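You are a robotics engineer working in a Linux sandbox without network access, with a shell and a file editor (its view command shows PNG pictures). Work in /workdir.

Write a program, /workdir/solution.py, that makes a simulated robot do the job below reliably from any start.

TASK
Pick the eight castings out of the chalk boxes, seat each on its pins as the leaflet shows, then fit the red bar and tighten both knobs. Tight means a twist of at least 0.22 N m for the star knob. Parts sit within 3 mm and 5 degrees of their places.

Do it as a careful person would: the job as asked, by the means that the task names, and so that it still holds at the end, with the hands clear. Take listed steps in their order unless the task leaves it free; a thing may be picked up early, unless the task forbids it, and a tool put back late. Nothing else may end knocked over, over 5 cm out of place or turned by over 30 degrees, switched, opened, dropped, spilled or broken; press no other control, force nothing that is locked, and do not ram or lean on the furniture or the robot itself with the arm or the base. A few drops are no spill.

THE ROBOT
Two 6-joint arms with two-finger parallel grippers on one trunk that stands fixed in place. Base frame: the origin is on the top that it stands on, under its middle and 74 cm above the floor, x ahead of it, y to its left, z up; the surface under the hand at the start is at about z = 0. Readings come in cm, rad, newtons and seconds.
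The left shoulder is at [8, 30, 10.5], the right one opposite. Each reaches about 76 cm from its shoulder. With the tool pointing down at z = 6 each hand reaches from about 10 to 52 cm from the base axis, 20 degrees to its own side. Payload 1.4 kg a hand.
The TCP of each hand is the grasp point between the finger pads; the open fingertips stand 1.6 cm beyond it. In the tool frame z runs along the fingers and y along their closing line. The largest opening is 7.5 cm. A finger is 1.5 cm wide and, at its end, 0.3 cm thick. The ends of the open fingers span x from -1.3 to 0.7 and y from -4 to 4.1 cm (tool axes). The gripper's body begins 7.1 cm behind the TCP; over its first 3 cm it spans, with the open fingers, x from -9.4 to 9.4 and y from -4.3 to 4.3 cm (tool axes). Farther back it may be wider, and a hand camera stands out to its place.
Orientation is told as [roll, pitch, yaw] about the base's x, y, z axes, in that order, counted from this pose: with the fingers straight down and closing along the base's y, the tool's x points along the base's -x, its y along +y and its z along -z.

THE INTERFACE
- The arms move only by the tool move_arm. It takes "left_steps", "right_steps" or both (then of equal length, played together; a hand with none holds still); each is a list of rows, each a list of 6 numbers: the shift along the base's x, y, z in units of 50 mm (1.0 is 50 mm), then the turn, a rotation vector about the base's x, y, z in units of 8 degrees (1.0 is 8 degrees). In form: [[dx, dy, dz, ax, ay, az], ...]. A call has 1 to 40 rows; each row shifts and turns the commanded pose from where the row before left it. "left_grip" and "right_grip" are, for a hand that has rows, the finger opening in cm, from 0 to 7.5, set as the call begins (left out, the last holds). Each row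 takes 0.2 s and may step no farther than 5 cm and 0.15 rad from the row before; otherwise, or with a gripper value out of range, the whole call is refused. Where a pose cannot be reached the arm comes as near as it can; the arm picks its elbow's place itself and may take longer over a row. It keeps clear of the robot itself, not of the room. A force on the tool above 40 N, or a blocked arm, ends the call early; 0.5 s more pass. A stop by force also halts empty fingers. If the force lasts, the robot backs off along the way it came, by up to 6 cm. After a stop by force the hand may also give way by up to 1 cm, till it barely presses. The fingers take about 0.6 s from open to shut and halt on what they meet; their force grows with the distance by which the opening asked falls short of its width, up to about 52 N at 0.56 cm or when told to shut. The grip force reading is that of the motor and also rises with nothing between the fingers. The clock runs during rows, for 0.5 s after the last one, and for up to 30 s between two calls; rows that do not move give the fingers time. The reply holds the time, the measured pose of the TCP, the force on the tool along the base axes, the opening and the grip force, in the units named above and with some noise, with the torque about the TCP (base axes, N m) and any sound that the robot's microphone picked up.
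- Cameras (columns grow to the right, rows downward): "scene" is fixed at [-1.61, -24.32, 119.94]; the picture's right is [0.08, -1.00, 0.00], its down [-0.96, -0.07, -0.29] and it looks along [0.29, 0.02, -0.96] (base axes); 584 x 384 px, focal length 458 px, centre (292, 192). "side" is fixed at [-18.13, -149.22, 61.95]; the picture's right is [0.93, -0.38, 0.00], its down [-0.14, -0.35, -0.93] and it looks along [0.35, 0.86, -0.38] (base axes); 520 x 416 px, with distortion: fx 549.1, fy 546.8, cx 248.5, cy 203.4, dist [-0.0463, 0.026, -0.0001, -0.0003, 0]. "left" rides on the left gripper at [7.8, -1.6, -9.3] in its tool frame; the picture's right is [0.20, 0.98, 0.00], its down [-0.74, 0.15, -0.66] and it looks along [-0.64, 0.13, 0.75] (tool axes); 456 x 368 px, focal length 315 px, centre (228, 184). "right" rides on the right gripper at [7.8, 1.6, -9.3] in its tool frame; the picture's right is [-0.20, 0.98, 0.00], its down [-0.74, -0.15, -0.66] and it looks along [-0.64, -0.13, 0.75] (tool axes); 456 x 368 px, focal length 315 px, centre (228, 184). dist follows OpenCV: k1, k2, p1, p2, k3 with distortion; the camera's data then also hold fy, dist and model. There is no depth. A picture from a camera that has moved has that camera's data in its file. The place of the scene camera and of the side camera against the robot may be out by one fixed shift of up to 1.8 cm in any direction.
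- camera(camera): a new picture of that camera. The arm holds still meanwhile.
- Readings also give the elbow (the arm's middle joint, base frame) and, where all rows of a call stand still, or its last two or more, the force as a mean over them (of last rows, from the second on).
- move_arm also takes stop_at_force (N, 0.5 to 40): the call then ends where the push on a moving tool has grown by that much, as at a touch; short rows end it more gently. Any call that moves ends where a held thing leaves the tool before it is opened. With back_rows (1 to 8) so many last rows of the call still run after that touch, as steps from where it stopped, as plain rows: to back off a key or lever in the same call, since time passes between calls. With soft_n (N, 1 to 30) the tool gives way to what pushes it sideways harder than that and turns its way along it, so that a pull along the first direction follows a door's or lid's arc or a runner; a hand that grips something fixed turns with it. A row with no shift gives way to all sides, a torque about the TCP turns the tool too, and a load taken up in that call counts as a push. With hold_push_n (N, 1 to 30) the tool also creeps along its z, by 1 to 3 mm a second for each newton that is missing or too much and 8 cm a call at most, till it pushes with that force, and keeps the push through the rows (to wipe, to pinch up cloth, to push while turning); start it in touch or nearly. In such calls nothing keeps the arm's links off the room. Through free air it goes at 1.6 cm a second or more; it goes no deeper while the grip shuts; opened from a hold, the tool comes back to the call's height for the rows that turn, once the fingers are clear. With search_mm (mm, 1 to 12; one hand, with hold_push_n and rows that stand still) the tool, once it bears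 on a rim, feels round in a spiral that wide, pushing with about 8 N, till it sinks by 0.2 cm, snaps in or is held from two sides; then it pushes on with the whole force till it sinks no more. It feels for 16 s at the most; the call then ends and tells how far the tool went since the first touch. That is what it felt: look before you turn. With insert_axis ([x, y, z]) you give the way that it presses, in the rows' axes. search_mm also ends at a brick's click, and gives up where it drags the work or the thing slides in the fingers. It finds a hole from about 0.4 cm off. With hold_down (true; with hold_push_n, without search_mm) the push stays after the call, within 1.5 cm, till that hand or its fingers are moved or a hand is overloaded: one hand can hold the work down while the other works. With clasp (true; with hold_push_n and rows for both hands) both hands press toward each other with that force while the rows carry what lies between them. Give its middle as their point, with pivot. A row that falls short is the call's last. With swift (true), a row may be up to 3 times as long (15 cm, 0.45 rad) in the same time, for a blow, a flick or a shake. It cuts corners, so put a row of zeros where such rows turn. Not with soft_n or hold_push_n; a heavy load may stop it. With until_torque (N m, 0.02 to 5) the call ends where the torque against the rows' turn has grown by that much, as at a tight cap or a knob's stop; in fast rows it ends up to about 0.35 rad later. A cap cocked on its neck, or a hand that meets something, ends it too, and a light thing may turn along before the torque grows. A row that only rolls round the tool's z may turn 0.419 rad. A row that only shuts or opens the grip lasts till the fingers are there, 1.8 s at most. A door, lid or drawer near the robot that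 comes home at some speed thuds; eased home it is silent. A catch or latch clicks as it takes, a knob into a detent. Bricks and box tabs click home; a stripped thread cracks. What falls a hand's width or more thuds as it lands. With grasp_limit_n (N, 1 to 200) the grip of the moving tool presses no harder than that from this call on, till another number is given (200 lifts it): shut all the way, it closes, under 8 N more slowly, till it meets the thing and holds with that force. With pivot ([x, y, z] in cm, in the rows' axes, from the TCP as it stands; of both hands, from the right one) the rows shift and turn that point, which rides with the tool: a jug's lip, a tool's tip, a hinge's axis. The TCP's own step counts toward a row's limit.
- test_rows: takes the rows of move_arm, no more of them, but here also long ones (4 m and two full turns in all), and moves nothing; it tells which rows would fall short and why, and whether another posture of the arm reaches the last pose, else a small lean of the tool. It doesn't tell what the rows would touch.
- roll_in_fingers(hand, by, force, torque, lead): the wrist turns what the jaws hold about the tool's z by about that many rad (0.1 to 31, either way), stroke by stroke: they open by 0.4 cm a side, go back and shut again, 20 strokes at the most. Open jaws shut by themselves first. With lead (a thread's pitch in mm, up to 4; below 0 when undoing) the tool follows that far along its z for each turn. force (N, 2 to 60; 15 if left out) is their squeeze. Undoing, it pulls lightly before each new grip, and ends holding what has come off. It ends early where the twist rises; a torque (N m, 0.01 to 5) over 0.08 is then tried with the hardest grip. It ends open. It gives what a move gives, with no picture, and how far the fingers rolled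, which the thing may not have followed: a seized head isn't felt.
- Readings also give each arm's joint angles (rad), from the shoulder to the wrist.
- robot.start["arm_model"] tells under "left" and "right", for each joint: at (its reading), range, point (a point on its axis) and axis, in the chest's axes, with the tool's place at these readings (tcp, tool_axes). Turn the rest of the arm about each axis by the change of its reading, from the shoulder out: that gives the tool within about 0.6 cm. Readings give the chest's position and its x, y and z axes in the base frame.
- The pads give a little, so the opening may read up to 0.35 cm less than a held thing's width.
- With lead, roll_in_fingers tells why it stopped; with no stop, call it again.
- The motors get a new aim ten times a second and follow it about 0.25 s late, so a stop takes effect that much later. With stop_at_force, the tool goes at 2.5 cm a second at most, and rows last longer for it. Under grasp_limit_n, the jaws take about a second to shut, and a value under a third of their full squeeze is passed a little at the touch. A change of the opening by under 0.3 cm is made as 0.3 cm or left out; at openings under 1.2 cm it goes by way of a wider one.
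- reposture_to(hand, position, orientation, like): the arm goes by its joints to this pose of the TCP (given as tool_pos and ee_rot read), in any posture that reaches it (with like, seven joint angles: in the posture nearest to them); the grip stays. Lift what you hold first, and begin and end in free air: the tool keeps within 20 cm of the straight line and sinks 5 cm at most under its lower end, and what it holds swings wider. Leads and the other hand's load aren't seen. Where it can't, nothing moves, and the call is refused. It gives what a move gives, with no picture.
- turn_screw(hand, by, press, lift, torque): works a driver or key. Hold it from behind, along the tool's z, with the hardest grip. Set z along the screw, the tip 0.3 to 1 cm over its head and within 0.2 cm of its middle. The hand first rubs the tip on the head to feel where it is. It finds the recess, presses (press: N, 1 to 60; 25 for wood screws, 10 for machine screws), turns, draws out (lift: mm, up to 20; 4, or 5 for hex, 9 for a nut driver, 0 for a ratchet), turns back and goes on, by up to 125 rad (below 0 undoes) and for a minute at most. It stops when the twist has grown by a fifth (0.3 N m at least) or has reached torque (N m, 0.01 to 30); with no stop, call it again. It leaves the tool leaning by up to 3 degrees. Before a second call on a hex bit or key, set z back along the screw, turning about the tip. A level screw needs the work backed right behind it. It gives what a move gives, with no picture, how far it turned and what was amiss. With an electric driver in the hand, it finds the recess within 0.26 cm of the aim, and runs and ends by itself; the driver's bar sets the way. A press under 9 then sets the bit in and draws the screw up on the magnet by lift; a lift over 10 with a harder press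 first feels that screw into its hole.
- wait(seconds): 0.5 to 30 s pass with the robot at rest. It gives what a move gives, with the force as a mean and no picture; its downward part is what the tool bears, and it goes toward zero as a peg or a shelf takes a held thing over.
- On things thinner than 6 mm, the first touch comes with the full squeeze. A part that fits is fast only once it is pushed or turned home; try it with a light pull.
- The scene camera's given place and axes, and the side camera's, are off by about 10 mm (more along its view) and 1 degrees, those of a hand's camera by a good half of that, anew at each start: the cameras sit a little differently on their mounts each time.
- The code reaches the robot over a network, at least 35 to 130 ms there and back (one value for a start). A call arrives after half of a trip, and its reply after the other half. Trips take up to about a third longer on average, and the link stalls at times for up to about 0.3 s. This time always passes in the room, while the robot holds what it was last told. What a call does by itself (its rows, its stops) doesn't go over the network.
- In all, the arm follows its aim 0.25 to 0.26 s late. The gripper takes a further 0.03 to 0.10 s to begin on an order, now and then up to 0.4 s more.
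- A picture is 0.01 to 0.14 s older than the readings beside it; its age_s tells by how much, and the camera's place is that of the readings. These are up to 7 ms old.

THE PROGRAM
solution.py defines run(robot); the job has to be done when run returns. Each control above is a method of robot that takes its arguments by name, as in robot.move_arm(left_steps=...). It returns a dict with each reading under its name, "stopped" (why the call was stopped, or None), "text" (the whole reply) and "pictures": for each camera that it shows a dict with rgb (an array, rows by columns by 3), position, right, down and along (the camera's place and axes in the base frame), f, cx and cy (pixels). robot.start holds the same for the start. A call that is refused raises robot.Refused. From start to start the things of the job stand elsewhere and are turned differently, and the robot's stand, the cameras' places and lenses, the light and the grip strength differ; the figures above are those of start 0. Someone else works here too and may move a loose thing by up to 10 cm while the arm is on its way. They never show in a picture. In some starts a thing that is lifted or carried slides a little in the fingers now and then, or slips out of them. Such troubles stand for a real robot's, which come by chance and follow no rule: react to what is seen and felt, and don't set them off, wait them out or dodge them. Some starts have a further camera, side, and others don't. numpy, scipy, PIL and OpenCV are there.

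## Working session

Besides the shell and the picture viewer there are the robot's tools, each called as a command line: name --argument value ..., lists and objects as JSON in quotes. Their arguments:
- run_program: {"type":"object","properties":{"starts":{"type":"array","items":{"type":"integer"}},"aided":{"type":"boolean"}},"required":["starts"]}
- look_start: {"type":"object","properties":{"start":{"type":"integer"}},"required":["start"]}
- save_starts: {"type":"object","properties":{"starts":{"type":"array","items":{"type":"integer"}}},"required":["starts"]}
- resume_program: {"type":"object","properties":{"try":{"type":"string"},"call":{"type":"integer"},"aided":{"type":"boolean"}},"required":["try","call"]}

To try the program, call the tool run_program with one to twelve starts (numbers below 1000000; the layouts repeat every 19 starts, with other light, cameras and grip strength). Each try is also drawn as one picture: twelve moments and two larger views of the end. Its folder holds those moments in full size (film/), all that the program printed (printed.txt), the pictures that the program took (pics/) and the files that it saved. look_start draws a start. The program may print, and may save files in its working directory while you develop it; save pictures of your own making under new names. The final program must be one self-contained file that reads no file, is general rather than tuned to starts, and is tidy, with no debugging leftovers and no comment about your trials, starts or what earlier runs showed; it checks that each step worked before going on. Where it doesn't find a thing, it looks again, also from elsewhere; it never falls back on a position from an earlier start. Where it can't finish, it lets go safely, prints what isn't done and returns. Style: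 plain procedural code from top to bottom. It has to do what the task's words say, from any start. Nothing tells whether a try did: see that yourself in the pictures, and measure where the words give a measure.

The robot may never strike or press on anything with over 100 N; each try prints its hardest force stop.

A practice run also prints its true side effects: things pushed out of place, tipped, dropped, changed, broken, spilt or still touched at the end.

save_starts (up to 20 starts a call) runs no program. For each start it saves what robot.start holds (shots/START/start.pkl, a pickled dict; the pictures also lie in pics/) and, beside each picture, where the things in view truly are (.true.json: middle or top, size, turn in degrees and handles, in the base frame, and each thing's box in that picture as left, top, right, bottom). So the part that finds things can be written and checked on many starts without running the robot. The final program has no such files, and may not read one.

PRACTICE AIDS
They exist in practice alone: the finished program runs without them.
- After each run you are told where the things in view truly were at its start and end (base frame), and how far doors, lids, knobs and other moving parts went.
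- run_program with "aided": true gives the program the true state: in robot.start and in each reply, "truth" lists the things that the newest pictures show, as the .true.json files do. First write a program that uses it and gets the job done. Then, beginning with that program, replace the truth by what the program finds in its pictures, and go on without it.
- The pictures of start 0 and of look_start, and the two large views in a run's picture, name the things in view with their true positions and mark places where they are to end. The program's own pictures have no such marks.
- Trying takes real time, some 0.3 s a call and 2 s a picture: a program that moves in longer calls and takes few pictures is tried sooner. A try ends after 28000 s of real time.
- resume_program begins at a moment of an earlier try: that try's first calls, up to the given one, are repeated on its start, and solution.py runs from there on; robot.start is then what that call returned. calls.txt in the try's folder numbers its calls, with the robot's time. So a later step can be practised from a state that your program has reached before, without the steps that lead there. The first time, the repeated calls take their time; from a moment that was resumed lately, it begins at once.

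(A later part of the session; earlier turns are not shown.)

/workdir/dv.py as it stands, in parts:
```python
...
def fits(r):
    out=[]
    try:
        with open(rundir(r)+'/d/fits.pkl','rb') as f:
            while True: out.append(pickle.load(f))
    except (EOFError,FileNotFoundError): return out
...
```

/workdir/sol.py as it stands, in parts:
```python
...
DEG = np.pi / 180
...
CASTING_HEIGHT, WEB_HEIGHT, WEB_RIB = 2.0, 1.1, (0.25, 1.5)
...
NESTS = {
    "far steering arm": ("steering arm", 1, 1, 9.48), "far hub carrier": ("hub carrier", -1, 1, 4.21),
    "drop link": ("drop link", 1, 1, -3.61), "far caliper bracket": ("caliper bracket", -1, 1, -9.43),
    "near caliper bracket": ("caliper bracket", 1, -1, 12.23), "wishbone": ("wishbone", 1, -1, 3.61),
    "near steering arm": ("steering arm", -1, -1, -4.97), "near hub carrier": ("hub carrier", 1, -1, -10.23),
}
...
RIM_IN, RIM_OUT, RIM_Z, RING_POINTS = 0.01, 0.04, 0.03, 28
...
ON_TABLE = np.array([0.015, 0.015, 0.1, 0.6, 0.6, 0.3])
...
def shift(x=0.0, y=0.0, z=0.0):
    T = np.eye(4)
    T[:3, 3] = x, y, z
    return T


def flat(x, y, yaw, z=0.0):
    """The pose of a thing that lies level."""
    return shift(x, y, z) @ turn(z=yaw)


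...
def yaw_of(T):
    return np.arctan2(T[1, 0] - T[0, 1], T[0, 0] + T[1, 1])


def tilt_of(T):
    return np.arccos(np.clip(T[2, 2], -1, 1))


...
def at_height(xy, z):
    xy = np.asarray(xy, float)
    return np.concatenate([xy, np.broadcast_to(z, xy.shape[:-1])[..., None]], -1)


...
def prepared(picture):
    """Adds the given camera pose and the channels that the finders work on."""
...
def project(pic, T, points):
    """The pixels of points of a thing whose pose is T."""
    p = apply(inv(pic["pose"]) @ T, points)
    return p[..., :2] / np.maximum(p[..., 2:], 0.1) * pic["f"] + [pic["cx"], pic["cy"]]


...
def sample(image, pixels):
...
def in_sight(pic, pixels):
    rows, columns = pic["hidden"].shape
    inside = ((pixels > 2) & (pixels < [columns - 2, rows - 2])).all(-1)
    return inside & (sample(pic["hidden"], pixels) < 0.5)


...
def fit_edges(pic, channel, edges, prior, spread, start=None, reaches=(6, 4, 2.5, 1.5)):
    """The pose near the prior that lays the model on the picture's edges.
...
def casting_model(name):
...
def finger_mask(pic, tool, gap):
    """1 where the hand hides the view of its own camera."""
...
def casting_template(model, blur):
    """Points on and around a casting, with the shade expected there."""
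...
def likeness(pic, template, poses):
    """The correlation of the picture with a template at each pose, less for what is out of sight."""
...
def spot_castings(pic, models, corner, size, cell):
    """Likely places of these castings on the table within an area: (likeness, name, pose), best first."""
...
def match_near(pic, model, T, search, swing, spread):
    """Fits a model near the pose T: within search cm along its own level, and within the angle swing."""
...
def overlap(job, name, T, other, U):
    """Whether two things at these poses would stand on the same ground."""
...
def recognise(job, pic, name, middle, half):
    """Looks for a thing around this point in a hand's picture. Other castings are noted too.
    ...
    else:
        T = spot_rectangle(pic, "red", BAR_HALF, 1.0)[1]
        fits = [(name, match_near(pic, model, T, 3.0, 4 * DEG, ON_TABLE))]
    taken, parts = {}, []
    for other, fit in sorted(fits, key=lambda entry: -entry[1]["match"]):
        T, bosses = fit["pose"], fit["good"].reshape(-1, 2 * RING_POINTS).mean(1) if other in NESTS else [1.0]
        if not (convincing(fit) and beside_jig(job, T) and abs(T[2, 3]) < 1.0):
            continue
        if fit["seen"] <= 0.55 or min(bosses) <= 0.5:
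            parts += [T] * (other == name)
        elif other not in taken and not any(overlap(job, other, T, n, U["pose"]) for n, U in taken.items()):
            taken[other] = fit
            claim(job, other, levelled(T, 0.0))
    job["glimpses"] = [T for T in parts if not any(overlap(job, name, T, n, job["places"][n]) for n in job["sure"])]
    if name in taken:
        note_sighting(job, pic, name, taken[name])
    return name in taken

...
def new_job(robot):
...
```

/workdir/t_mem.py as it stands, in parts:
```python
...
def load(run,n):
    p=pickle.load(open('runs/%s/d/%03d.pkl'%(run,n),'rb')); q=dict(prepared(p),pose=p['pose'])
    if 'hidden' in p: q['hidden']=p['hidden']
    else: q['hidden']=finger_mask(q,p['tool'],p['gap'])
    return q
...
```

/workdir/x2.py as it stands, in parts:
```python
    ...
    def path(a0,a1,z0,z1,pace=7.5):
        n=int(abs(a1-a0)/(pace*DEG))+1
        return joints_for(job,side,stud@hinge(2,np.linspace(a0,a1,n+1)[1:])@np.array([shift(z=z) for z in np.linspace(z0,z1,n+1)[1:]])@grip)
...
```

```bash
cd /workdir && for f in top_view ring_response casting_template likeness spot_castings overlap claim look aim_camera edges_of silhouette fit_edges; do awk -v f="^def $f\\\\(" '$0~f{p=1;print NR": "$0;next} p&&/^def |^# ---/{exit} p{print}' solution.py; done | cut -c1-125; grep -n "^def picture\|^def prepare\|^def read_pic" solution.py; grep -n "^def " solution.py | sed -n 1,29p | cut -c1-110; ls runs/036_start301/d | head -5; ls runs/036_start301/d | wc -l
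```

```text
621: def top_view(pic, channel, corner, size, cell, z):
    """A channel resampled on the plane at height z, rows along x and columns along y."""
    x, y = (corner[i] + cell * np.arange(int(size[i] / cell)) for i in (0, 1))
    points = at_height(np.stack(np.meshgrid(x, y, indexing="ij"), -1), z)
    pixels = project(pic, np.eye(4), points)
    return sample(pic[channel], pixels), in_sight(pic, pixels)


635: def ring_response(view, visible, radius, bore, cell):
    """How much each place of a top view looks like a bright boss with a dark bore."""
    reach = int((radius + 0.45) / cell)
    r = np.hypot(*np.mgrid[-reach:reach + 1, -reach:reach + 1]) * cell
    zones = [r < bore, (r > bore + 0.08) & (r < radius - 0.05), (r > radius + 0.08) & (r < radius + 0.45)]
    hole, face, rim = (cv2.filter2D(view, -1, (zone / zone.sum()).astype(np.float32)) for zone in zones)
    quarters = []
    for way in spokes(4):
        zone = zones[1] & (np.tensordot(way, np.mgrid[-reach:reach + 1, -reach:reach + 1], 1) * cell > 0.6 * r)
        quarters.append(cv2.filter2D(view, -1, (zone / zone.sum()).astype(np.float32)))
    return np.where(visible, np.minimum(np.min(quarters, 0) - hole, 2 * (face - rim) + 0.1), 0).astype(np.float32)


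648: def casting_template(model, blur):
    """Points on and around a casting, with the shade expected there."""
    xy = grid_of((7.0, 0.2), (5.0, 0.2))
    outside = outline_distance(model, xy)
    r = norm(xy[:, None] - model["bosses"][:, :2], axis=2)

    def smooth(values, width):
        return cv2.GaussianBlur(values.reshape(71, -1).astype(np.float32), (0, 0), width / 0.2).ravel()

    def within(radii):
        return np.clip((radii - r).max(1) / 0.2 + 0.5, 0, 1)

    value = np.where(outside < -0.1, 0.15, -0.6 * smooth(outside < 0, 0.8))
    value += within(model["bosses"][:, 2] - 0.05) * (0.5 - value)
    value += within(model["bosses"][:, 3]) * (-0.7 - value)
    z = np.select([within(model["bosses"][:, 2] + 0.3) > 0, outside < 0], [CASTING_HEIGHT, WEB_HEIGHT], 0.7)
    return at_height(xy, z)[outside < 0.6], smooth(value, blur)[outside < 0.6]


667: def likeness(pic, template, poses):
    """The correlation of the picture with a template at each pose, less for what is out of sight."""
    points, value = template
    pixels = project(pic, np.eye(4), apply_each(poses, points))
    weight = in_sight(pic, pixels).astype(np.float32)
    count = weight.sum(1, keepdims=True) + 1e-6
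    seen = sample(pic["shade"], pixels)
    seen = (seen - (seen * weight).sum(1, keepdims=True) / count) * weight
    value = (value - (value * weight).sum(1, keepdims=True) / count) * weight
    spread = ((seen ** 2).sum(1) + 0.05 ** 2 * count[:, 0]) * ((value ** 2).sum(1) + 1e-6)
    return (seen * value).sum(1) / np.sqrt(spread) * np.sqrt(weight.mean(1))


680: def spot_castings(pic, models, corner, size, cell):
    """Likely places of these castings on the table within an area: (likeness, name, pose), best first."""
    view, visible = top_view(pic, "shade", corner, size, cell, CASTING_HEIGHT)
    rings = {(r, bore): ring_response(view, visible, r, bore, cell)
             for r, bore in {tuple(b[2:]) for model in models for b in model["bosses"]}}
    loose = {key: cv2.dilate(image, np.ones((3, 3), np.uint8)) for key, image in rings.items()}
    angles = np.arange(180) * 2 * DEG
    turns = np.array([turn(z=angle)[:2, :2] for angle in angles])
    blur = max(0.08, 0.6 * pic["pose"][2, 3] / pic["f"])
    found = []
    for model in models:
        bosses, template, tried = model["bosses"], casting_template(model, blur), []
        for anchor in bosses[:2]:
            spots = corner + cell * peaks(rings[tuple(anchor[2:])], 0.03, int(1.2 / cell) | 1, 60)
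            places = spots[:, None, None] + np.einsum("aij,bj->abi", turns, bosses[:, :2] - anchor[:2])
            for spot, place in zip(spots, places):
                cells = (place - corner)[..., ::-1] / cell + 0.5
                fit = np.mean([np.tanh(sample(loose[tuple(b[2:])], cells[None, :, i])[0] / 0.2)
                               for i, b in enumerate(bosses)], 0)
                tried += [(fit[a], flat(*spot, angles[a]) @ shift(*-anchor[:2]))
                          for a, _ in peaks(fit[:, None], 0.1, 9, 3)]
        poses = np.array([T for _, T in sorted(tried, key=lambda entry: -entry[0])[:60]]).reshape(-1, 4, 4)
        if not len(poses):
            continue
        for T in poses[np.argsort(-likeness(pic, template, poses))[:6]]:
            for step in (0.2, 0.1, 0.1):
                options = T @ np.array([flat(x * step, y * step, a * step / 4) for x, y, a in grid_of(*[(1, 1)] * 3)])
                scores = likeness(pic, template, options)
                T = options[scores.argmax()]
            found.append((scores.max(), model["name"], T))
    return sorted(found, key=lambda entry: -entry[0])


1296: def overlap(job, name, T, other, U):
    """Whether two things at these poses would stand on the same ground."""
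    if norm(T[:2, 3] - U[:2, 3]) > 24:
        return False
    a, b = (apply(pose, job["models"][n]["relief"][::19])[:, :2] for n, pose in ((name, T), (other, U)))
    near = cdist(a, b) < 0.3
    return max(near.any(0).mean(), near.any(1).mean()) > 0.12


1305: def claim(job, name, T):
    """Notes where a thing lies; whatever else was thought to lie there doesn't."""
    for other, place in list(job["places"].items()):
        if other != name and other not in job["done"] and overlap(job, name, T, other, place):
            forget(job, other)
    job["places"][name] = T
    job["sure"].add(name)
    job["fallen"].discard(name)


1137: def look(job, arm):
    side = arm["side"]
    pic = prepared(job["robot"].camera(camera=side)["pictures"][side])
    arm["q"] = inverse(side, pic["given"] @ inv(arm["given_mount"]))
    pic = aim_camera(job, dict(pic, side=side, q=arm["q"], gap=arm["gap"]))
    pic["hidden"] = finger_mask(pic, pic["tool"], arm["gap"])
    return pic


1129: def aim_camera(job, pic):
    """Gives a hand camera's picture the pose that the belief puts it at."""
    arm = job["arms"][pic["side"]]
    pic["tool"] = pose_at(job["belief"], arm["side"], pic["q"])
    pic["pose"] = pic["tool"] @ arm["mount"]
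    return pic


485: def edges_of(model, pic, T):
    """A casting's bright rims; of the bar or a knob, the outline that it shows to this camera."""
    if "rims" in model:
        return model["rims"]
    edges = silhouette(model, pic, T)
    edges[:, 2] = edges[:, 0] + model["polarity"] * (edges[:, 2] - edges[:, 0])
    return edges


466: def silhouette(model, pic, T):
    """The edge model of the outline that a thing at this pose shows to the camera, as if darker than all behind it."""
    eye, edges = apply(inv(T), pic["pose"][:3, 3]), []
    for xy, normals, foot, top in model["prisms"]:
        facing = ((eye[:2] - xy) * normals).sum(1) > 0
        for z, shown in ((top, eye[2] > top), (foot, eye[2] < foot)):
            rim = level_edges(xy, z, normals)
            rim[:, 2, 2] += 0.02 if z == top else -0.02
            edges.append(rim[facing != shown])
        heights = np.arange(foot + 0.1, top, 0.2)
        for k in np.flatnonzero(facing != np.roll(facing, 1)):
            points = at_height(np.tile(xy[k], (len(heights), 1)), heights)
            edges.append(edge_points(points, np.array([0, 0, 1.0]), at_height(normals[k], 0.0)))
    edges = np.concatenate(edges)
    uv, normal = edge_pixels(pic, T, edges)
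    covered = sample(cover(pic, model, T).astype(np.float32), (uv + 2.5 * normal)[None])[0]
    return edges[(covered < 0.3) | ~in_sight(pic, uv)]


321: def fit_edges(pic, channel, edges, prior, spread, start=None, reaches=(6, 4, 2.5, 1.5)):
    """The pose near the prior that lays the model on the picture's edges.

    spread is the prior's uncertainty as a twist. The result also has the pose's covariance, the
    share of the model that is in sight, and the share of that which lies on edges.
    """
    v = np.zeros(6) if start is None else untwist(inv(prior) @ start) / spread
    for reach in reaches:
        uv, normal = edge_pixels(pic, prior @ twist(v * spread), edges)
        steps = np.arange(-reach - 1, reach + 1.1, 0.25)
        profile = sample(pic[channel], uv[:, None] + steps[:, None] * normal[:, None])
        slope, steps = profile[:, 8:] - profile[:, :-8], steps[4:-4]
        pick = (slope * np.exp(-0.5 * (steps / reach) ** 2)).argmax(1)
        seen = in_sight(pic, uv)
        good = seen & (slope[np.arange(len(uv)), pick] > 0.06) & (abs(steps[pick]) < reach)
        goal = ((uv + steps[pick, None] * normal) * normal).sum(1)

        def errors(v):
            return ((project(pic, prior @ twist(v * spread), edges[:, 0]) * normal).sum(1) - goal)[good]

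        v, covariance = solve(errors, v, 3, reach / 3)
    good[good] = abs(errors(v)) < 1.0
    return dict(pose=prior @ twist(v * spread), covariance=covariance * np.outer(spread, spread),
                good=good, seen=seen.mean(), match=good.sum() / max(seen.sum(), 25))


240:def prepared(picture):
144:def turn(x=0.0, y=0.0, z=0.0):
151:def shift(x=0.0, y=0.0, z=0.0):
157:def flat(x, y, yaw, z=0.0):
162:def twist(v):
167:def untwist(T):
171:def yaw_of(T):
175:def tilt_of(T):
179:def levelled(T, z=None):
183:def apply(T, points):
187:def apply_each(poses, points):
191:def at_height(xy, z):
196:def spokes(count):
201:def hinge(axis, angles):
210:def forward(side, q):
219:def inverse(side, T):
240:def prepared(picture):
252:def project(pic, T, points):
258:def on_plane(pic, camera, pixels, z):
265:def sample(image, pixels):
274:def in_sight(pic, pixels):
280:def edge_points(points, along, brighter):
285:def level_edges(xy, z, brighter):
289:def edge_pixels(pic, T, edges):
296:def best_shift(pic, channel, edges, T, shifts, blur=1.5):
306:def linearised(function, v):
311:def solve(residuals, v, steps, soft):
321:def fit_edges(pic, channel, edges, prior, spread, start=None, reaches=(6, 4, 2.5, 1.5)):
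347:def grid_of(*spans):
355:def casting_shape(name):
001.pkl
002.pkl
003.pkl
004.pkl
005.pkl
124
```

```bash
cd /workdir && sed -n 240,250p sol.py; cat > t_ph.py <<'E'
from sol import *
import json
np.set_printoptions(precision=2,suppress=True,linewidth=200)
models={n:casting_model(n) for n in NESTS}
for nm in ['115_right','131_right','145_right','173_right','242_right']:
    d='runs/037_start314/pics/'+nm
    j=json.load(open(d+'.json')); j['rgb']=cv2.imread(d+'.png')[...,::-1].copy()
    pic=prepared(j); pic['pose']=pic['given']; 
    tool=np.eye(4)
    pic['hidden']=np.zeros(j['rgb'].shape[:2],bool)
    spots=spot_castings(pic,[models[n] for n in ('drop link','near caliper bracket','far caliper bracket')],np.array([7.,-10]),(24,24),0.12)
    print(nm); seen=[]
    for s,n,T in spots:
        if s>0.15 and not any(n==m and norm(U-T)<1 for m,U in seen):
            seen.append((n,T)); f=match_near(pic,models[n],T,0.25,0,ON_TABLE)
            b=f['good'].reshape(-1,2*RING_POINTS).mean(1)
            if f['match']>0.55: print('  %-22s like %.2f like2 %.2f match %.2f seen %.2f'%(n,s,likeness(pic,casting_template(models[n],0.08),f['pose'][None])[0],f['match'],f['seen']),b,f['pose'][:3,3],'yaw %.0f'%(yaw_of(f['pose'])/DEG))
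E
python3 t_ph.py
```

```text
def prepared(picture):
    """Adds the given camera pose and the channels that the finders work on."""
    rgb = picture["rgb"].astype(np.float32)
    axes = Rotation.from_matrix(np.c_[picture["right"], picture["down"], picture["along"]])
    given = shift(*picture["position"])
    given[:3, :3] = axes.as_matrix()
    red, green, blue, shade = (cv2.GaussianBlur(np.log(channel + 30), (0, 0), 0.7)
                               for channel in (*cv2.split(rgb), rgb.mean(2)))
    return dict(picture, given=given, pose=given, colour=rgb, shade=shade, red=red - green, blue=blue - red,
                mauve=(red + blue) / 2 - green, hidden=np.zeros_like(shade))
Traceback (most recent call last):
  File "/workdir/t_ph.py", line 11, in <module>
    spots=spot_castings(pic,[models[n] for n in ('drop link','near caliper bracket','far caliper bracket')],np.array([7.,-10]),(24,24),0.12)
  File "/workdir/sol.py", line 682, in spot_castings
    view, visible = top_view(pic, "shade", corner, size, cell, CASTING_HEIGHT)
                    ~~~~~~~~^^^^^^^^^^^^^^^^^^^^^^^^^^^^^^^^^^^^^^^^^^^^^^^^^^
  File "/workdir/sol.py", line 626, in top_view
    return sample(pic[channel], pixels), in_sight(pic, pixels)
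                                         ~~~~~~~~^^^^^^^^^^^^^
  File "/workdir/sol.py", line 277, in in_sight
    return inside & (sample(pic["hidden"], pixels) < 0.5)
                     ~~~~~~^^^^^^^^^^^^^^^^^^^^^^^
  File "/workdir/sol.py", line 269, in sample
    values = [cv2.remap(image, uv[i:i + 30000], None, cv2.INTER_LINEAR, borderMode=cv2.BORDER_REPLICATE)
              ~~~~~~~~~^^^^^^^^^^^^^^^^^^^^^^^^^^^^^^^^^^^^^^^^^^^^^^^^^^^^^^^^^^^^^^^^^^^^^^^^^^^^^^^^^
cv2.error: OpenCV(4.12.0) :-1: error: (-5:Bad argument) in function 'remap'
> Overload resolution failed:
>  - src data type = bool is not supported
>  - Expected Ptr<cv::UMat> for argument 'src'
```

```bash
cd /workdir && sed -i "s|    pic\['hidden'\]=.*|    import pickle,glob; M=pickle.load(open(sorted(glob.glob('runs/036_start301/d/job_*.pkl'))[0],'rb'))['arms']['right']['given_mount']; pic['hidden']=finger_mask(pic,pic['pose']@inv(M),7.5)|" t_ph.py && python3 t_ph.py; grep -n "recognise" runs/036_start301/log.txt | head -3; sed -n '/recognise/,+14p' runs/036_start301/log.txt | head -24 | cut -c1-170
```

```text
115_right
  drop link              like 0.62 like2 0.74 match 0.97 seen 1.00 [0.96 0.98] [16.34  2.19  0.89] yaw -99
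  drop link              like 0.49 like2 0.46 match 0.59 seen 1.00 [0.34 0.84] [18.34 -5.57  0.02] yaw 126
  drop link              like 0.40 like2 0.41 match 0.73 seen 0.66 [0.96 0.  ] [19.42  9.35  0.37] yaw 55
  near caliper bracket   like 0.38 like2 0.37 match 0.71 seen 0.57 [0.  1.  0.2] [27.65 -2.61 -0.03] yaw -128
  near caliper bracket   like 0.35 like2 0.36 match 0.58 seen 0.63 [0.96 0.   0.14] [19.34  9.32  0.39] yaw 41
  far caliper bracket    like 0.35 like2 0.33 match 0.68 seen 0.57 [0.98 0.   0.18] [15.46  9.63  0.39] yaw 129
  far caliper bracket    like 0.34 like2 0.34 match 0.96 seen 0.33 [0.   0.96 0.  ] [18.04 10.68  0.37] yaw -113
  near caliper bracket   like 0.30 like2 0.30 match 0.61 seen 0.53 [0.   0.96 0.  ] [17.52 10.76  0.38] yaw -83
131_right
  near caliper bracket   like 0.64 like2 0.70 match 1.00 seen 0.71 [1.   1.   0.14] [27.21 -2.75  0.62] yaw -126
  drop link              like 0.59 like2 0.63 match 1.00 seen 0.72 [0.45 1.  ] [16.44  1.38  0.66] yaw -99
  drop link              like 0.54 like2 0.56 match 0.56 seen 1.00 [0.12 1.  ] [17.68 -5.97  0.44] yaw 120
  drop link              like 0.54 like2 0.55 match 0.59 seen 1.00 [0.18 1.  ] [11.63 -2.08  0.41] yaw -6
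  far caliper bracket    like 0.49 like2 0.56 match 0.67 seen 1.00 [1. 1. 0.] [25.66 -1.6   0.62] yaw -126
  near caliper bracket   like 0.47 like2 0.53 match 0.67 seen 1.00 [1. 1. 0.] [25.18 -2.24  0.61] yaw 54
  drop link              like 0.45 like2 0.45 match 0.98 seen 0.50 [0.98 0.  ] [32.5   2.34  0.23] yaw 18
  far caliper bracket    like 0.42 like2 0.42 match 0.62 seen 0.67 [1.   0.   0.23] [27.69 -2.68  0.25] yaw -91
  far caliper bracket    like 0.42 like2 0.51 match 0.93 seen 0.72 [1.   1.   0.02] [26.74 -3.39  0.61] yaw 54
145_right
  near caliper bracket   like 0.63 like2 0.70 match 1.00 seen 0.71 [1.   1.   0.12] [27.39 -2.82  0.59] yaw -127
  drop link              like 0.55 like2 0.56 match 0.58 seen 1.00 [0.16 1.  ] [17.86 -6.02  0.43] yaw 120
  far caliper bracket    like 0.49 like2 0.55 match 0.67 seen 1.00 [1. 1. 0.] [25.84 -1.67  0.59] yaw -127
  near caliper bracket   like 0.46 like2 0.53 match 0.67 seen 1.00 [1. 1. 0.] [25.37 -2.31  0.59] yaw 53
  drop link              like 0.44 like2 0.44 match 0.83 seen 0.63 [1.   0.05] [22.98 -9.79  0.27] yaw -102
  drop link              like 0.44 like2 0.44 match 1.00 seen 0.50 [1. 0.] [32.81  1.84  0.21] yaw 12
  far caliper bracket    like 0.42 like2 0.50 match 0.93 seen 0.72 [1.   1.   0.02] [26.92 -3.46  0.59] yaw 53
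  far caliper bracket    like 0.42 like2 0.42 match 0.62 seen 0.67 [1.   0.   0.23] [27.87 -2.77  0.23] yaw -91
  near caliper bracket   like 0.39 like2 0.38 match 0.92 seen 0.36 [1. 0. 0.] [32.19  3.15  0.21] yaw 19
173_right
  near caliper bracket   like 0.62 like2 0.68 match 1.00 seen 0.69 [1.   1.   0.07] [27.29 -2.81  0.53] yaw -127
  drop link              like 0.55 like2 0.55 match 0.57 seen 1.00 [0.14 1.  ] [11.8  -2.78  0.63] yaw 3
  drop link              like 0.53 like2 0.54 match 0.56 seen 1.00 [0.12 1.  ] [17.4  -6.05  0.25] yaw 117
  far caliper bracket    like 0.49 like2 0.55 match 0.67 seen 1.00 [1. 1. 0.] [25.74 -1.66  0.54] yaw -127
  near caliper bracket   like 0.48 like2 0.53 match 0.67 seen 1.00 [1. 1. 0.] [25.26 -2.3   0.53] yaw 53
  drop link              like 0.45 like2 0.43 match 0.95 seen 0.54 [1.   0.04] [23.06 -9.83  0.35] yaw -100
  far caliper bracket    like 0.44 like2 0.52 match 0.97 seen 0.70 [1.   1.   0.02] [26.81 -3.45  0.53] yaw 53
  drop link              like 0.43 like2 0.44 match 1.00 seen 0.50 [1. 0.] [32.55  2.37  0.22] yaw 20
  far caliper bracket    like 0.42 like2 0.41 match 0.62 seen 0.67 [1.   0.   0.25] [27.75 -2.77  0.2 ] yaw -91
  near caliper bracket   like 0.38 like2 0.38 match 0.95 seen 0.35 [1. 0. 0.] [32.14  3.04  0.22] yaw 17
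242_right
  near caliper bracket   like 0.56 like2 0.63 match 1.00 seen 0.67 [1. 1. 0.] [27.22 -2.72  0.63] yaw -126
  drop link              like 0.55 like2 0.55 match 0.58 seen 1.00 [0.16 1.  ] [11.7  -2.63  0.59] yaw 1
  drop link              like 0.53 like2 0.55 match 0.56 seen 1.00 [0.12 1.  ] [17.69 -5.98  0.46] yaw 120
  drop link              like 0.50 like2 0.51 match 0.58 seen 1.00 [0.16 1.  ] [19.49 -3.38  0.35] yaw 167
  far caliper bracket    like 0.48 like2 0.56 match 0.67 seen 1.00 [1. 1. 0.] [25.67 -1.58  0.64] yaw -126
  drop link              like 0.48 like2 0.48 match 0.74 seen 0.68 [1. 0.] [27.88  5.03  0.27] yaw 102
  near caliper bracket   like 0.47 like2 0.54 match 0.67 seen 1.00 [1. 1. 0.] [25.19 -2.23  0.64] yaw 54
  far caliper bracket    like 0.47 like2 0.56 match 1.00 seen 0.67 [1. 1. 0.] [26.75 -3.36  0.63] yaw 54
  drop link              like 0.45 like2 0.45 match 0.79 seen 0.67 [1.   0.05] [22.35 -9.6   0.43] yaw -110
  drop link              like 0.40 like2 0.40 match 1.00 seen 0.50 [1. 0.] [32.69  1.46  0.28] yaw 5
  near caliper bracket   like 0.40 like2 0.39 match 0.57 seen 0.67 [0.   0.98 0.16] [26.68 -3.13  0.29] yaw 76
  far caliper bracket    like 0.38 like2 0.38 match 0.92 seen 0.36 [0. 1. 0.] [ 23.25 -10.51   0.42] yaw 73
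  far caliper bracket    like 0.36 like2 0.36 match 0.59 seen 0.67 [1.   0.   0.18] [23.47 -9.73  0.36] yaw -79
40:  26  109.5   recognise   far steering arm [ 35.06 -23.18   1.5 ] 12
88:  44  147.3   recognise   far steering arm [15.85 -6.2   1.84] 12
154:  65  182.3   recognise   far hub carrier [14.9  48.98  1.5 ] 12
  26  109.5   recognise   far steering arm [ 35.06 -23.18   1.5 ] 12
  26  109.5     match far steering arm 0.99 seen 1.00 d [-0.16 -0.05  0.6 ] [ 0.02  0.22 -0.3 ]
  26  109.5     match far steering arm 0.70 seen 0.67 d [-0.11  0.16  0.32] [ 0.04 -0.11 -0.01]
  26  109.5     match near steering arm 0.67 seen 1.00 d [0.02 0.31 0.31] [ 0.22  0.08 -0.24]
  26  109.5     match near steering arm 0.67 seen 1.00 d [ 0.03 -0.1   1.22] [ 0.03 -0.17 -0.29]
  26  109.5     match near steering arm 0.67 seen 1.00 d [-0.09 -0.04 -0.26] [-0.01  0.2  -0.28]
  26  109.5     match far steering arm 0.67 seen 1.00 d [ 0.1  -0.11  0.94] [-0.04 -0.17 -0.29]
  26  109.5     match near caliper bracket 0.69 seen 1.00 d [-0.15 -0.38  0.54] [ 0.05  0.1  -0.  ]
  26  109.5     match far caliper bracket 0.65 seen 1.00 d [0.04 0.41 0.7 ] [-0.01 -0.05  0.02]
  26  109.5     match wishbone 0.53 seen 0.83 d [ 0.02 -0.02  1.78] [ 0.26 -0.06 -0.37]
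  26  109.5     match drop link 0.92 seen 0.54 d [ 0.09 -0.02  0.29] [ 0.09 -0.08 -0.14]
  26  109.5     match far steering arm 0.54 seen 0.70 d [ 0.06 -0.03 -1.47] [ 0.12 -0.12 -0.08]
  26  109.5     match wishbone 0.59 seen 0.67 d [ 0.06 -0.08 -0.6 ] [ 0.13 -0.08 -0.08]
  26  109.5     match near caliper bracket 0.60 seen 0.67 d [-0.05  0.01 -1.52] [-0.01  0.16 -0.09]
  26  109.5     match drop link 0.59 seen 0.98 d [ 0.09  0.17 -3.2 ] [ 0.02 -0.3  -0.15]
  44  147.3   recognise   far steering arm [15.85 -6.2   1.84] 12
  44  147.3     match far steering arm 1.00 seen 1.00 d [-0.16  0.1   0.1 ] [-0.15 -0.12  0.56]
  44  147.3     match far hub carrier 0.90 seen 0.66 d [-0.35 -0.04  0.08] [-0.25  0.27  0.5 ]
  44  147.3     match near hub carrier 1.00 seen 0.60 d [-0.44 -0.06  0.11] [-0.25  0.27  0.49]
  44  147.3     match near hub carrier 0.64 seen 0.73 d [ 0.25  0.27 -0.57] [0.2  0.01 0.35]
  44  147.3     match far hub carrier 0.75 seen 0.61 d [ 0.43 -0.1  -0.5 ] [ 0.1  -0.19  0.33]
  44  147.3     match far steering arm 0.99 seen 0.67 d [-0.1   0.36  0.62] [0.14 0.14 0.54]
  44  147.3     match near steering arm 0.70 seen 0.95 d [ 0.03  0.35 -0.54] [0.11 0.12 0.55]
  44  147.3     match far caliper bracket 1.00 seen 0.68 d [0.06 0.37 0.59] [-0.11 -0.27  0.49]
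```

```bash
cd /workdir && cat > t_ph2.py <<'E'
from sol import *
import json,pickle,glob
np.set_printoptions(precision=2,suppress=True,linewidth=200)
A=pickle.load(open(sorted(glob.glob('runs/036_start301/d/job_*.pkl'))[0],'rb'))['arms']
for nm in '115_right 118_right 120_right 131_right 133_right 135_right 145_right 149_right 158_right 162_right 173_right 182_left 192_right 197_right 214_left 231_right 242_right 245_right 247_right 253_right 261_right'.split():
    d='runs/037_start314/pics/'+nm
    j=json.load(open(d+'.json')); j['rgb']=cv2.imread(d+'.png')[...,::-1].copy()
    pic=prepared(j); T=pic['pose']@inv(A[nm.split('_')[1]]['given_mount'])
    aim=T[:3,3]+T[:3,2]*(T[2,3]-1.9)/-T[2,2]
    print(nm,'tcp',T[:3,3],'aim',aim[:2],'closing dir %.0f'%(np.arctan2(T[1,1],T[0,1])/DEG),'tilt %.0f'%(np.arccos(-T[2,2])/DEG))
E
python3 t_ph2.py; sed -n 438,453p sol.py; sed -n 355,365p sol.py
```

```text
115_right tcp [14.91  3.16  9.72] aim [14.75  2.98] closing dir 47 tilt 2
118_right tcp [20.19 -3.83  6.36] aim [19.56 -3.74] closing dir -112 tilt 8
120_right tcp [20.49 -3.92  4.68] aim [20.1  -3.84] closing dir -112 tilt 8
131_right tcp [21.86 -4.69 10.38] aim [21.74 -4.87] closing dir -113 tilt 1
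133_right tcp [19.9  -3.76  6.52] aim [19.84 -3.88] closing dir -113 tilt 2
135_right tcp [20.05 -3.73  4.67] aim [20.01 -3.8 ] closing dir -113 tilt 2
145_right tcp [22.   -4.91 10.45] aim [21.87 -5.13] closing dir -113 tilt 2
149_right tcp [21.03 -4.04  4.6 ] aim [20.27 -3.8 ] closing dir -113 tilt 16
158_right tcp [21.84 -4.58 10.23] aim [21.68 -4.69] closing dir -113 tilt 1
162_right tcp [19.34 -3.53  4.83] aim [19.68 -3.75] closing dir -113 tilt 8
173_right tcp [21.71 -4.8  10.59] aim [21.56 -4.97] closing dir -113 tilt 1
182_left tcp [18.6  -3.66  4.8 ] aim [19.06 -3.87] closing dir 66 tilt 10
192_right tcp [20.44 -3.96 10.14] aim [20.27 -4.04] closing dir -113 tilt 1
197_right tcp [18.39 -2.7   4.45] aim [19.   -3.02] closing dir 67 tilt 15
214_left tcp [19.6  -3.83  4.72] aim [19.32 -3.71] closing dir 65 tilt 6
231_right tcp [19.45 -3.13  4.65] aim [19.37 -3.19] closing dir 67 tilt 2
242_right tcp [21.03 -4.37 10.17] aim [20.92 -4.53] closing dir -112 tilt 1
245_right tcp [16.83 -2.91  6.78] aim [16.3 -2.5] closing dir -137 tilt 8
247_right tcp [16.07 -2.58  4.43] aim [15.79 -2.36] closing dir -139 tilt 8
253_right tcp [20.59 -0.22  6.04] aim [21.02 -0.18] closing dir 109 tilt 6
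261_right tcp [16.8  -4.35 11.42] aim [16.66 -4.51] closing dir 133 tilt 1
def grip_table(grips, floor, beyond=0.0):
    """Each grip at each lean, as the tool's pose on the thing, with the fingertips at height floor.

    Leaning fingers reach past the grip's middle, by beyond times the sine of their lean.
    """
    table = []
    for x, y, yaw, width, cost in grips:
        for lean in LEANS:
            pose = flat(x, y, yaw) @ shift(beyond * np.sin(lean)) @ turn(y=-lean) @ DOWN
            pose = pose @ shift(0.25 * np.sin(3 * lean), 0, -0.85)
            lowest = apply(pose, [(-0.55, 0, TIP), (0.6, 0, TIP)])[:, 2].min()
            table.append((shift(z=floor - lowest) @ pose, width, lean, cost >= ROUGH_GRIP,
                          cost + ((lean - 6 * DEG) / 0.35) ** 2))
    columns = dict(zip(("grips", "widths", "leans", "rough", "costs"), map(np.array, zip(*table))))
    return dict(columns, setbacks={side: np.zeros(len(table)) for side in SIDES})

def casting_shape(name):
    """Bosses, webs and nest of a casting, about the middle of its underside."""
    shape, hand, row, y = NESTS[name]
    bosses = np.array(SHAPES[shape]["bosses"], float) * [1, hand, 1, 1]
    middle = bosses[:, :2].mean(0)
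    bosses[:, :2] -= middle
    grips = [(x - middle[0], hand * y - middle[1], hand * angle * DEG + half, width, cost)
             for x, y, angles, width, cost in GRIPS[shape] for angle in angles for half in (0, np.pi)]
    return dict(SHAPES[shape], name=name, bosses=bosses, grips=grips,
                nest=flat(row * ROW_X, y, np.pi * (row < 0), PAD_TOP) @ shift(*middle))
```

```bash
cd /workdir && cat > t_ph3.py <<'E'
from sol import *
import json,pickle,glob
np.set_printoptions(precision=2,suppress=True,linewidth=200)
A=pickle.load(open(sorted(glob.glob('runs/036_start301/d/job_*.pkl'))[0],'rb'))['arms']
models={n:casting_model(n) for n in NESTS}
m=models['drop link']; tpl=casting_template(m,0.08)
for nm,dz in [('115_right',.85),('118_right',.6),('120_right',.6),('131_right',.62),('145_right',.6),('173_right',.55),('192_right',.55),('242_right',.63)]:
    d='runs/037_start314/pics/'+nm
    j=json.load(open(d+'.json')); j['rgb']=cv2.imread(d+'.png')[...,::-1].copy()
    pic=prepared(j); pic['pose']=shift(z=-dz)@pic['given']; pic['hidden']=finger_mask(pic,pic['pose']@inv(A['right']['given_mount']),7.5)
    print(nm)
    for lab,T in (('phantom',flat(19.8,-3.8,157*DEG)),('real',flat(16.4,1.8,-99*DEG))):
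        f=match_near(pic,m,T,1.5,6*DEG,ON_TABLE); b=f['good'].reshape(-1,2*RING_POINTS).mean(1)
        print('  %-8s like2 %.2f match %.2f seen %.2f'%(lab,likeness(pic,tpl,f['pose'][None])[0],f['match'],f['seen']),b,f['pose'][:3,3],'yaw %.0f'%(yaw_of(f['pose'])/DEG))
    spots=spot_castings(pic,[m],np.array([7.,-10]),(24,24),0.12)
    print('   spots',[(round(float(s),2),T[:2,3].round(1).tolist(),round(yaw_of(T)/DEG)) for s,n,T in spots])
E
python3 t_ph3.py
```

```text
115_right
  phantom  like2 0.60 match 0.99 seen 1.00 [1.   0.98] [19.46 -3.16  0.24] yaw 158
  real     like2 0.74 match 0.97 seen 1.00 [0.96 0.98] [16.31  2.24  0.14] yaw -98
   spots [(0.76, [16.3, 2.2], -98), (0.76, [16.3, 2.2], -98), (0.58, [19.5, -3.3], 158), (0.58, [19.5, -3.3], 158), (0.52, [17.0, -5.6], 110), (0.42, [19.8, 8.9], 43)]
118_right
  phantom  like2 0.62 match 0.87 seen 0.96 [0.89 0.77] [20.3  -4.28  0.51] yaw 157
  real     like2 0.57 match 1.00 seen 0.50 [0. 1.] [16.52  1.47  0.17] yaw -96
   spots [(0.58, [14.9, -6.3], 73), (0.56, [17.6, -6.1], 114), (0.53, [18.9, -5.2], 137), (0.52, [19.9, -3.4], 167), (0.39, [23.0, -9.7], -104), (0.37, [21.5, -2.6], 127)]
120_right
  phantom  like2 0.61 match 0.87 seen 1.00 [0.98 0.75] [20.26 -4.26  0.41] yaw 158
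  real     like2 0.54 match 1.00 seen 0.50 [0. 1.] [16.67  1.47  0.16] yaw -98
   spots [(0.55, [18.0, -5.9], 120), (0.55, [15.2, -6.4], 79), (0.52, [18.9, -5.1], 137), (0.38, [21.5, -2.6], 127), (0.36, [23.5, -9.8], -96), (0.23, [25.4, -4.1], -117)]
131_right
  phantom  like2 0.65 match 0.91 seen 1.00 [0.98 0.84] [20.13 -4.44  0.75] yaw 158
  real     like2 0.64 match 1.00 seen 0.72 [0.45 1.  ] [16.53  1.31  0.17] yaw -99
   spots [(0.63, [16.4, 1.4], -99), (0.63, [16.4, 1.4], -99), (0.56, [17.8, -6.1], 120), (0.56, [17.7, -6.0], 119), (0.52, [18.8, -5.3], 138), (0.45, [32.5, 1.9], 14)]
145_right
  phantom  like2 0.66 match 0.90 seen 1.00 [0.98 0.82] [20.31 -4.5   0.76] yaw 157
  real     like2 0.62 match 1.00 seen 0.62 [0.25 1.  ] [16.72  1.27  0.16] yaw -99
   spots [(0.56, [18.0, -6.1], 120), (0.53, [19.9, -3.6], 167), (0.53, [19.0, -5.4], 138), (0.53, [19.9, -3.6], 167), (0.46, [19.7, -4.3], 157), (0.44, [32.7, 1.8], 14)]
173_right
  phantom  like2 0.65 match 0.87 seen 1.00 [0.98 0.75] [20.21 -4.49  0.84] yaw 157
  real     like2 0.62 match 1.00 seen 0.65 [0.3 1. ] [16.62  1.28  0.23] yaw -99
   spots [(0.52, [18.8, -5.3], 138), (0.52, [19.8, -3.6], 167), (0.44, [19.6, -4.3], 157), (0.44, [32.5, 2.0], 18), (0.35, [21.3, -9.1], -128), (0.34, [26.9, -3.3], 40)]
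192_right
  phantom  like2 0.63 match 0.88 seen 0.96 [0.88 0.8 ] [20.06 -4.29  0.75] yaw 158
  real     like2 0.62 match 1.00 seen 0.59 [0.18 1.  ] [16.45  1.44  0.13] yaw -99
   spots [(0.53, [19.7, -3.4], 167), (0.52, [18.8, -5.2], 138), (0.52, [19.7, -3.4], 168), (0.47, [19.5, -4.1], 157), (0.42, [26.1, -2.6], 53), (0.39, [24.7, 1.9], 168)]
242_right
  phantom  like2 0.65 match 0.88 seen 1.00 [0.96 0.79] [20.12 -4.43  0.78] yaw 158
  real     like2 0.60 match 1.00 seen 0.57 [0.14 1.  ] [16.51  1.31  0.17] yaw -99
   spots [(0.55, [17.8, -6.1], 119), (0.52, [18.8, -5.3], 138), (0.52, [19.7, -3.5], 167), (0.48, [27.9, 4.9], 100), (0.4, [32.6, 1.3], 6), (0.37, [21.1, -2.9], 131)]
```

```bash
cd /workdir && cat > t_web.py <<'E'
from sol import *
import json,pickle,glob,sys,os
from multiprocessing import Pool
np.set_printoptions(precision=2,suppress=True,linewidth=200)
models={n:casting_model(n) for n in NESTS}
def web_contrasts(pic, model, T):
    out=[]
    for i, j, *halves in model["webs"]:
        a, b = model["bosses"][[i, j]]
        along = (b - a)[:2] / norm((b - a)[:2])
        middles = np.linspace(a[:2] + along * (a[2] + 0.3), b[:2] - along * (b[2] + 0.3), 9)
        across = np.linspace(-1, 1, 25)[:, None] * (max(halves) + 0.4) * [-along[1], along[0]]
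        pixels = project(pic, T, at_height(middles[:, None] + across, WEB_HEIGHT))
        shown = in_sight(pic, pixels).all(1)
        out.append(np.ptp(np.median(sample(pic["shade"], pixels)[shown], 0)) if shown.sum()>2 else np.nan)
    return out
def one(d):
    res=[];fits=[]
    if not os.path.exists(d+'/d/fits.pkl'): return res
    with open(d+'/d/fits.pkl','rb') as f:
        while True:
            try: fits.append(pickle.load(f))
            except EOFError: break
    cache={}
    for n,name,_,C,match in fits:
        if name not in models or match<0.75 or n is None: continue
        if n not in cache:
            p=pickle.load(open(d+'/d/%03d.pkl'%n,'rb'))
            if 'tool' not in p: continue
            q=prepared(p); q['pose']=p['pose']; q['hidden']=finger_mask(q,p['tool'],p['gap']); cache={n:q}
        pic=cache[n]; T=pic['pose']@C
        if abs(T[2,3])>1.0 or tilt_of(T)>0.1: continue
        f=fit_edges(pic,'shade',models[name]['rims'],T,ON_TABLE,T,(1.5,))
        b=f['good'].reshape(-1,2*RING_POINTS).mean(1)
        if f['match']<0.75 or f['seen']<=0.55 or b.min()<=0.5: continue
        w=web_contrasts(pic,models[name],T)
        res.append((np.nanmin(w+[9]),d,n,name,f['match'],w,T[:3,3]))
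    return res
if __name__=='__main__':
    A=pickle.load(open(sorted(glob.glob('runs/036_start301/d/job_*.pkl'))[0],'rb'))['arms']
    m=models['drop link']
    for nm,dz in [('115_right',.85),('118_right',.6),('120_right',.6),('131_right',.62),('145_right',.6),('173_right',.55),('192_right',.55),('242_right',.63)]:
        d='runs/037_start314/pics/'+nm
        j=json.load(open(d+'.json')); j['rgb']=cv2.imread(d+'.png')[...,::-1].copy()
        pic=prepared(j); pic['pose']=shift(z=-dz)@pic['given']; pic['hidden']=finger_mask(pic,pic['pose']@inv(A['right']['given_mount']),7.5)
        print(nm,[np.round(web_contrasts(pic,m,match_near(pic,m,T,1.5,6*DEG,ON_TABLE)['pose']),2) for T in (flat(19.8,-3.8,157*DEG),flat(16.4,1.8,-99*DEG))])
    with Pool(6) as P: R=sum(P.map(one,sorted(glob.glob('runs/036_*')+glob.glob('runs/032_*')+glob.glob('runs/025_*')+glob.glob('runs/021_*'))),[])
    R.sort(key=lambda r:r[0]); print(len(R),np.percentile([r[0] for r in R],[0,0.5,1,5,25,50]))
    for r in R[:22]: print('%.2f'%r[0],r[1],r[2],r[3],'%.2f'%r[4],np.round(r[5],2),r[6])
E
OMP_NUM_THREADS=1 OPENBLAS_NUM_THREADS=1 timeout 280 python3 t_web.py 2>&1 | tail -40
```

```text
115_right [array([0.13], dtype=float32), array([0.79], dtype=float32)]
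118_right [array([0.19], dtype=float32), array([0.71], dtype=float32)]
120_right [array([0.13], dtype=float32), array([0.8], dtype=float32)]
131_right [array([0.1], dtype=float32), array([0.9], dtype=float32)]
145_right [array([0.1], dtype=float32), array([0.9], dtype=float32)]
173_right [array([0.11], dtype=float32), array([0.9], dtype=float32)]
192_right [array([0.12], dtype=float32), array([0.87], dtype=float32)]
242_right [array([0.11], dtype=float32), array([0.88], dtype=float32)]
802 [0.19 0.29 0.33 0.46 0.57 0.64]
0.19 runs/032_start295 29 drop link 0.99 [0.19] [19.46 -3.33  0.41]
0.22 runs/036_start308 19 far hub carrier 0.97 [0.64 0.22] [15.23 14.81  0.5 ]
0.23 runs/036_start308 20 far hub carrier 0.93 [0.63 0.23] [15.28 14.8   0.28]
0.27 runs/032_start318 28 far hub carrier 0.98 [0.56 0.27] [24.17  0.43  0.31]
0.29 runs/032_start293 18 far hub carrier 0.99 [0.58 0.29] [53.88 23.93 -0.25]
0.29 runs/036_start303 28 near caliper bracket 0.99 [0.68 0.29 0.7 ] [21.4  18.6   0.21]
0.32 runs/036_start312 18 far hub carrier 0.99 [0.59 0.32] [53.86 23.66 -0.18]
0.32 runs/032_start318 43 near caliper bracket 0.88 [0.32 0.97 0.42] [ 16.62 -35.45   0.13]
0.33 runs/036_start303 28 drop link 0.98 [0.33] [17.28 14.4  -0.18]
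0.34 runs/036_start311 67 near steering arm 0.83 [0.7  0.34] [ 21.35 -37.57  -0.39]
0.34 runs/032_start293 59 wishbone 0.91 [0.34 0.37] [ 61.62 -47.79  -0.13]
0.36 runs/036_start309 17 far hub carrier 0.97 [0.57 0.36] [32.95 42.45 -0.02]
0.36 runs/036_start311 18 far steering arm 1.00 [0.36 0.86] [12.97 -9.46  0.48]
0.37 runs/036_start312 27 near caliper bracket 1.00 [0.37 0.56 0.64] [13.38  0.02  0.34]
0.37 runs/032_start299 42 near caliper bracket 0.88 [0.37 0.95 0.51] [ 16.92 -35.94   0.1 ]
0.38 runs/032_start318 101 near hub carrier 0.95 [0.38 0.76] [ 21.34 -61.14  -0.37]
0.38 runs/032_start292 94 near hub carrier 1.00 [0.38 0.78] [ 53.33 -27.44  -0.63]
0.38 runs/036_start312 59 wishbone 1.00 [0.4  0.38] [ 64.09 -55.45   0.07]
0.39 runs/036_start304 76 near hub carrier 0.95 [0.39 0.91] [ 49.64 -72.65   0.19]
0.40 runs/032_start294 24 drop link 0.96 [0.4] [46.31 65.54 -0.08]
0.40 runs/032_start291 24 far hub carrier 0.99 [0.4  0.55] [43.63 29.3  -0.47]
0.41 runs/036_start312 17 far hub carrier 0.99 [0.64 0.41] [53.93 23.62 -0.02]
```

```bash
cd /workdir && cp -r src src_037 && python3 - <<'E'
p='src/65_things.py'; s=open(p).read()
old='def overlap(job, name, T, other, U):'
new='''def webs_show(pic, model, T):
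    """Whether the shade varies across a casting's webs. It doesn't between the bosses of two neighbours."""
    contrasts = []
    for i, j, *halves in model["webs"]:
        a, b = model["bosses"][[i, j]]
        along = (b - a)[:2] / norm((b - a)[:2])
        middles = np.linspace(a[:2] + along * (a[2] + 0.3), b[:2] - along * (b[2] + 0.3), 9)
        across = np.linspace(-1, 1, 25)[:, None] * (max(halves) + 0.4) * [-along[1], along[0]]
        pixels = project(pic, T, at_height(middles[:, None] + across, WEB_HEIGHT))
        shown = in_sight(pic, pixels).all(1)
        if shown.sum() > 2:
            contrasts.append(np.ptp(np.median(sample(pic["shade"], pixels)[shown], 0)))
    return not contrasts or np.mean(contrasts) > 0.25


'''+old
assert s.count(old)==1; s=s.replace(old,new)
old='''        if fit["seen"] <= 0.55 or min(bosses) <= 0.5:
'''
new='''        if fit["seen"] <= 0.55 or min(bosses) <= 0.5 or other in NESTS and not webs_show(pic, job["models"][other], T):
'''
assert s.count(old)==1; s=s.replace(old,new)
open(p,'w').write(s)
E
./build.sh && cp sol.py solution.py && cp sol.py sol_v38.py && awk 'length>120' solution.py | wc -l && diff sol_v36.py solution.py | wc -l
cat > t_ph4.py <<'E'
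import sys,importlib,json,pickle,glob,cv2,numpy as np
for mod in ('sol_v36','sol_v38'):
    S=importlib.import_module(mod)
    saved=pickle.load(open(sorted(glob.glob('runs/036_start301/d/job_*.pkl'),key=lambda f:int(f.split('_')[-1][:-4]))[0],'rb'))
    S.new_arm=lambda start,side: saved['arms'][side]
    class R: start=None
    S.note_sighting=lambda *a: None
    for nm,dz in [('115_right',.85),('145_right',.6),('242_right',.63)]:
        job=S.new_job(R); job['belief'][S.JIG_AT]=32,-25,0,1.2; job['jig seen']=True
        d='runs/037_start314/pics/'+nm
        j=json.load(open(d+'.json')); j['rgb']=cv2.imread(d+'.png')[...,::-1].copy()
        pic=S.prepared(j); pic['pose']=S.shift(z=-dz)@pic['given']; pic['hidden']=S.finger_mask(pic,pic['pose']@np.linalg.inv(saved['arms']['right']['given_mount']),7.5)
        r=S.recognise(job,pic,'drop link',np.array([17.,1,1.5]),12)
        print(mod,nm,r,{n:(T[:2,3].round(1).tolist(),round(S.yaw_of(T)/S.DEG)) for n,T in job['places'].items()})
E
python3 t_ph4.py
```

```text
0
20
sol_v36 115_right True {'drop link': ([19.5, -3.2], 158)}
sol_v36 145_right False {}
sol_v36 242_right False {}
sol_v38 115_right True {'drop link': ([16.3, 2.2], -98)}
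sol_v38 145_right False {}
sol_v38 242_right False {}
```

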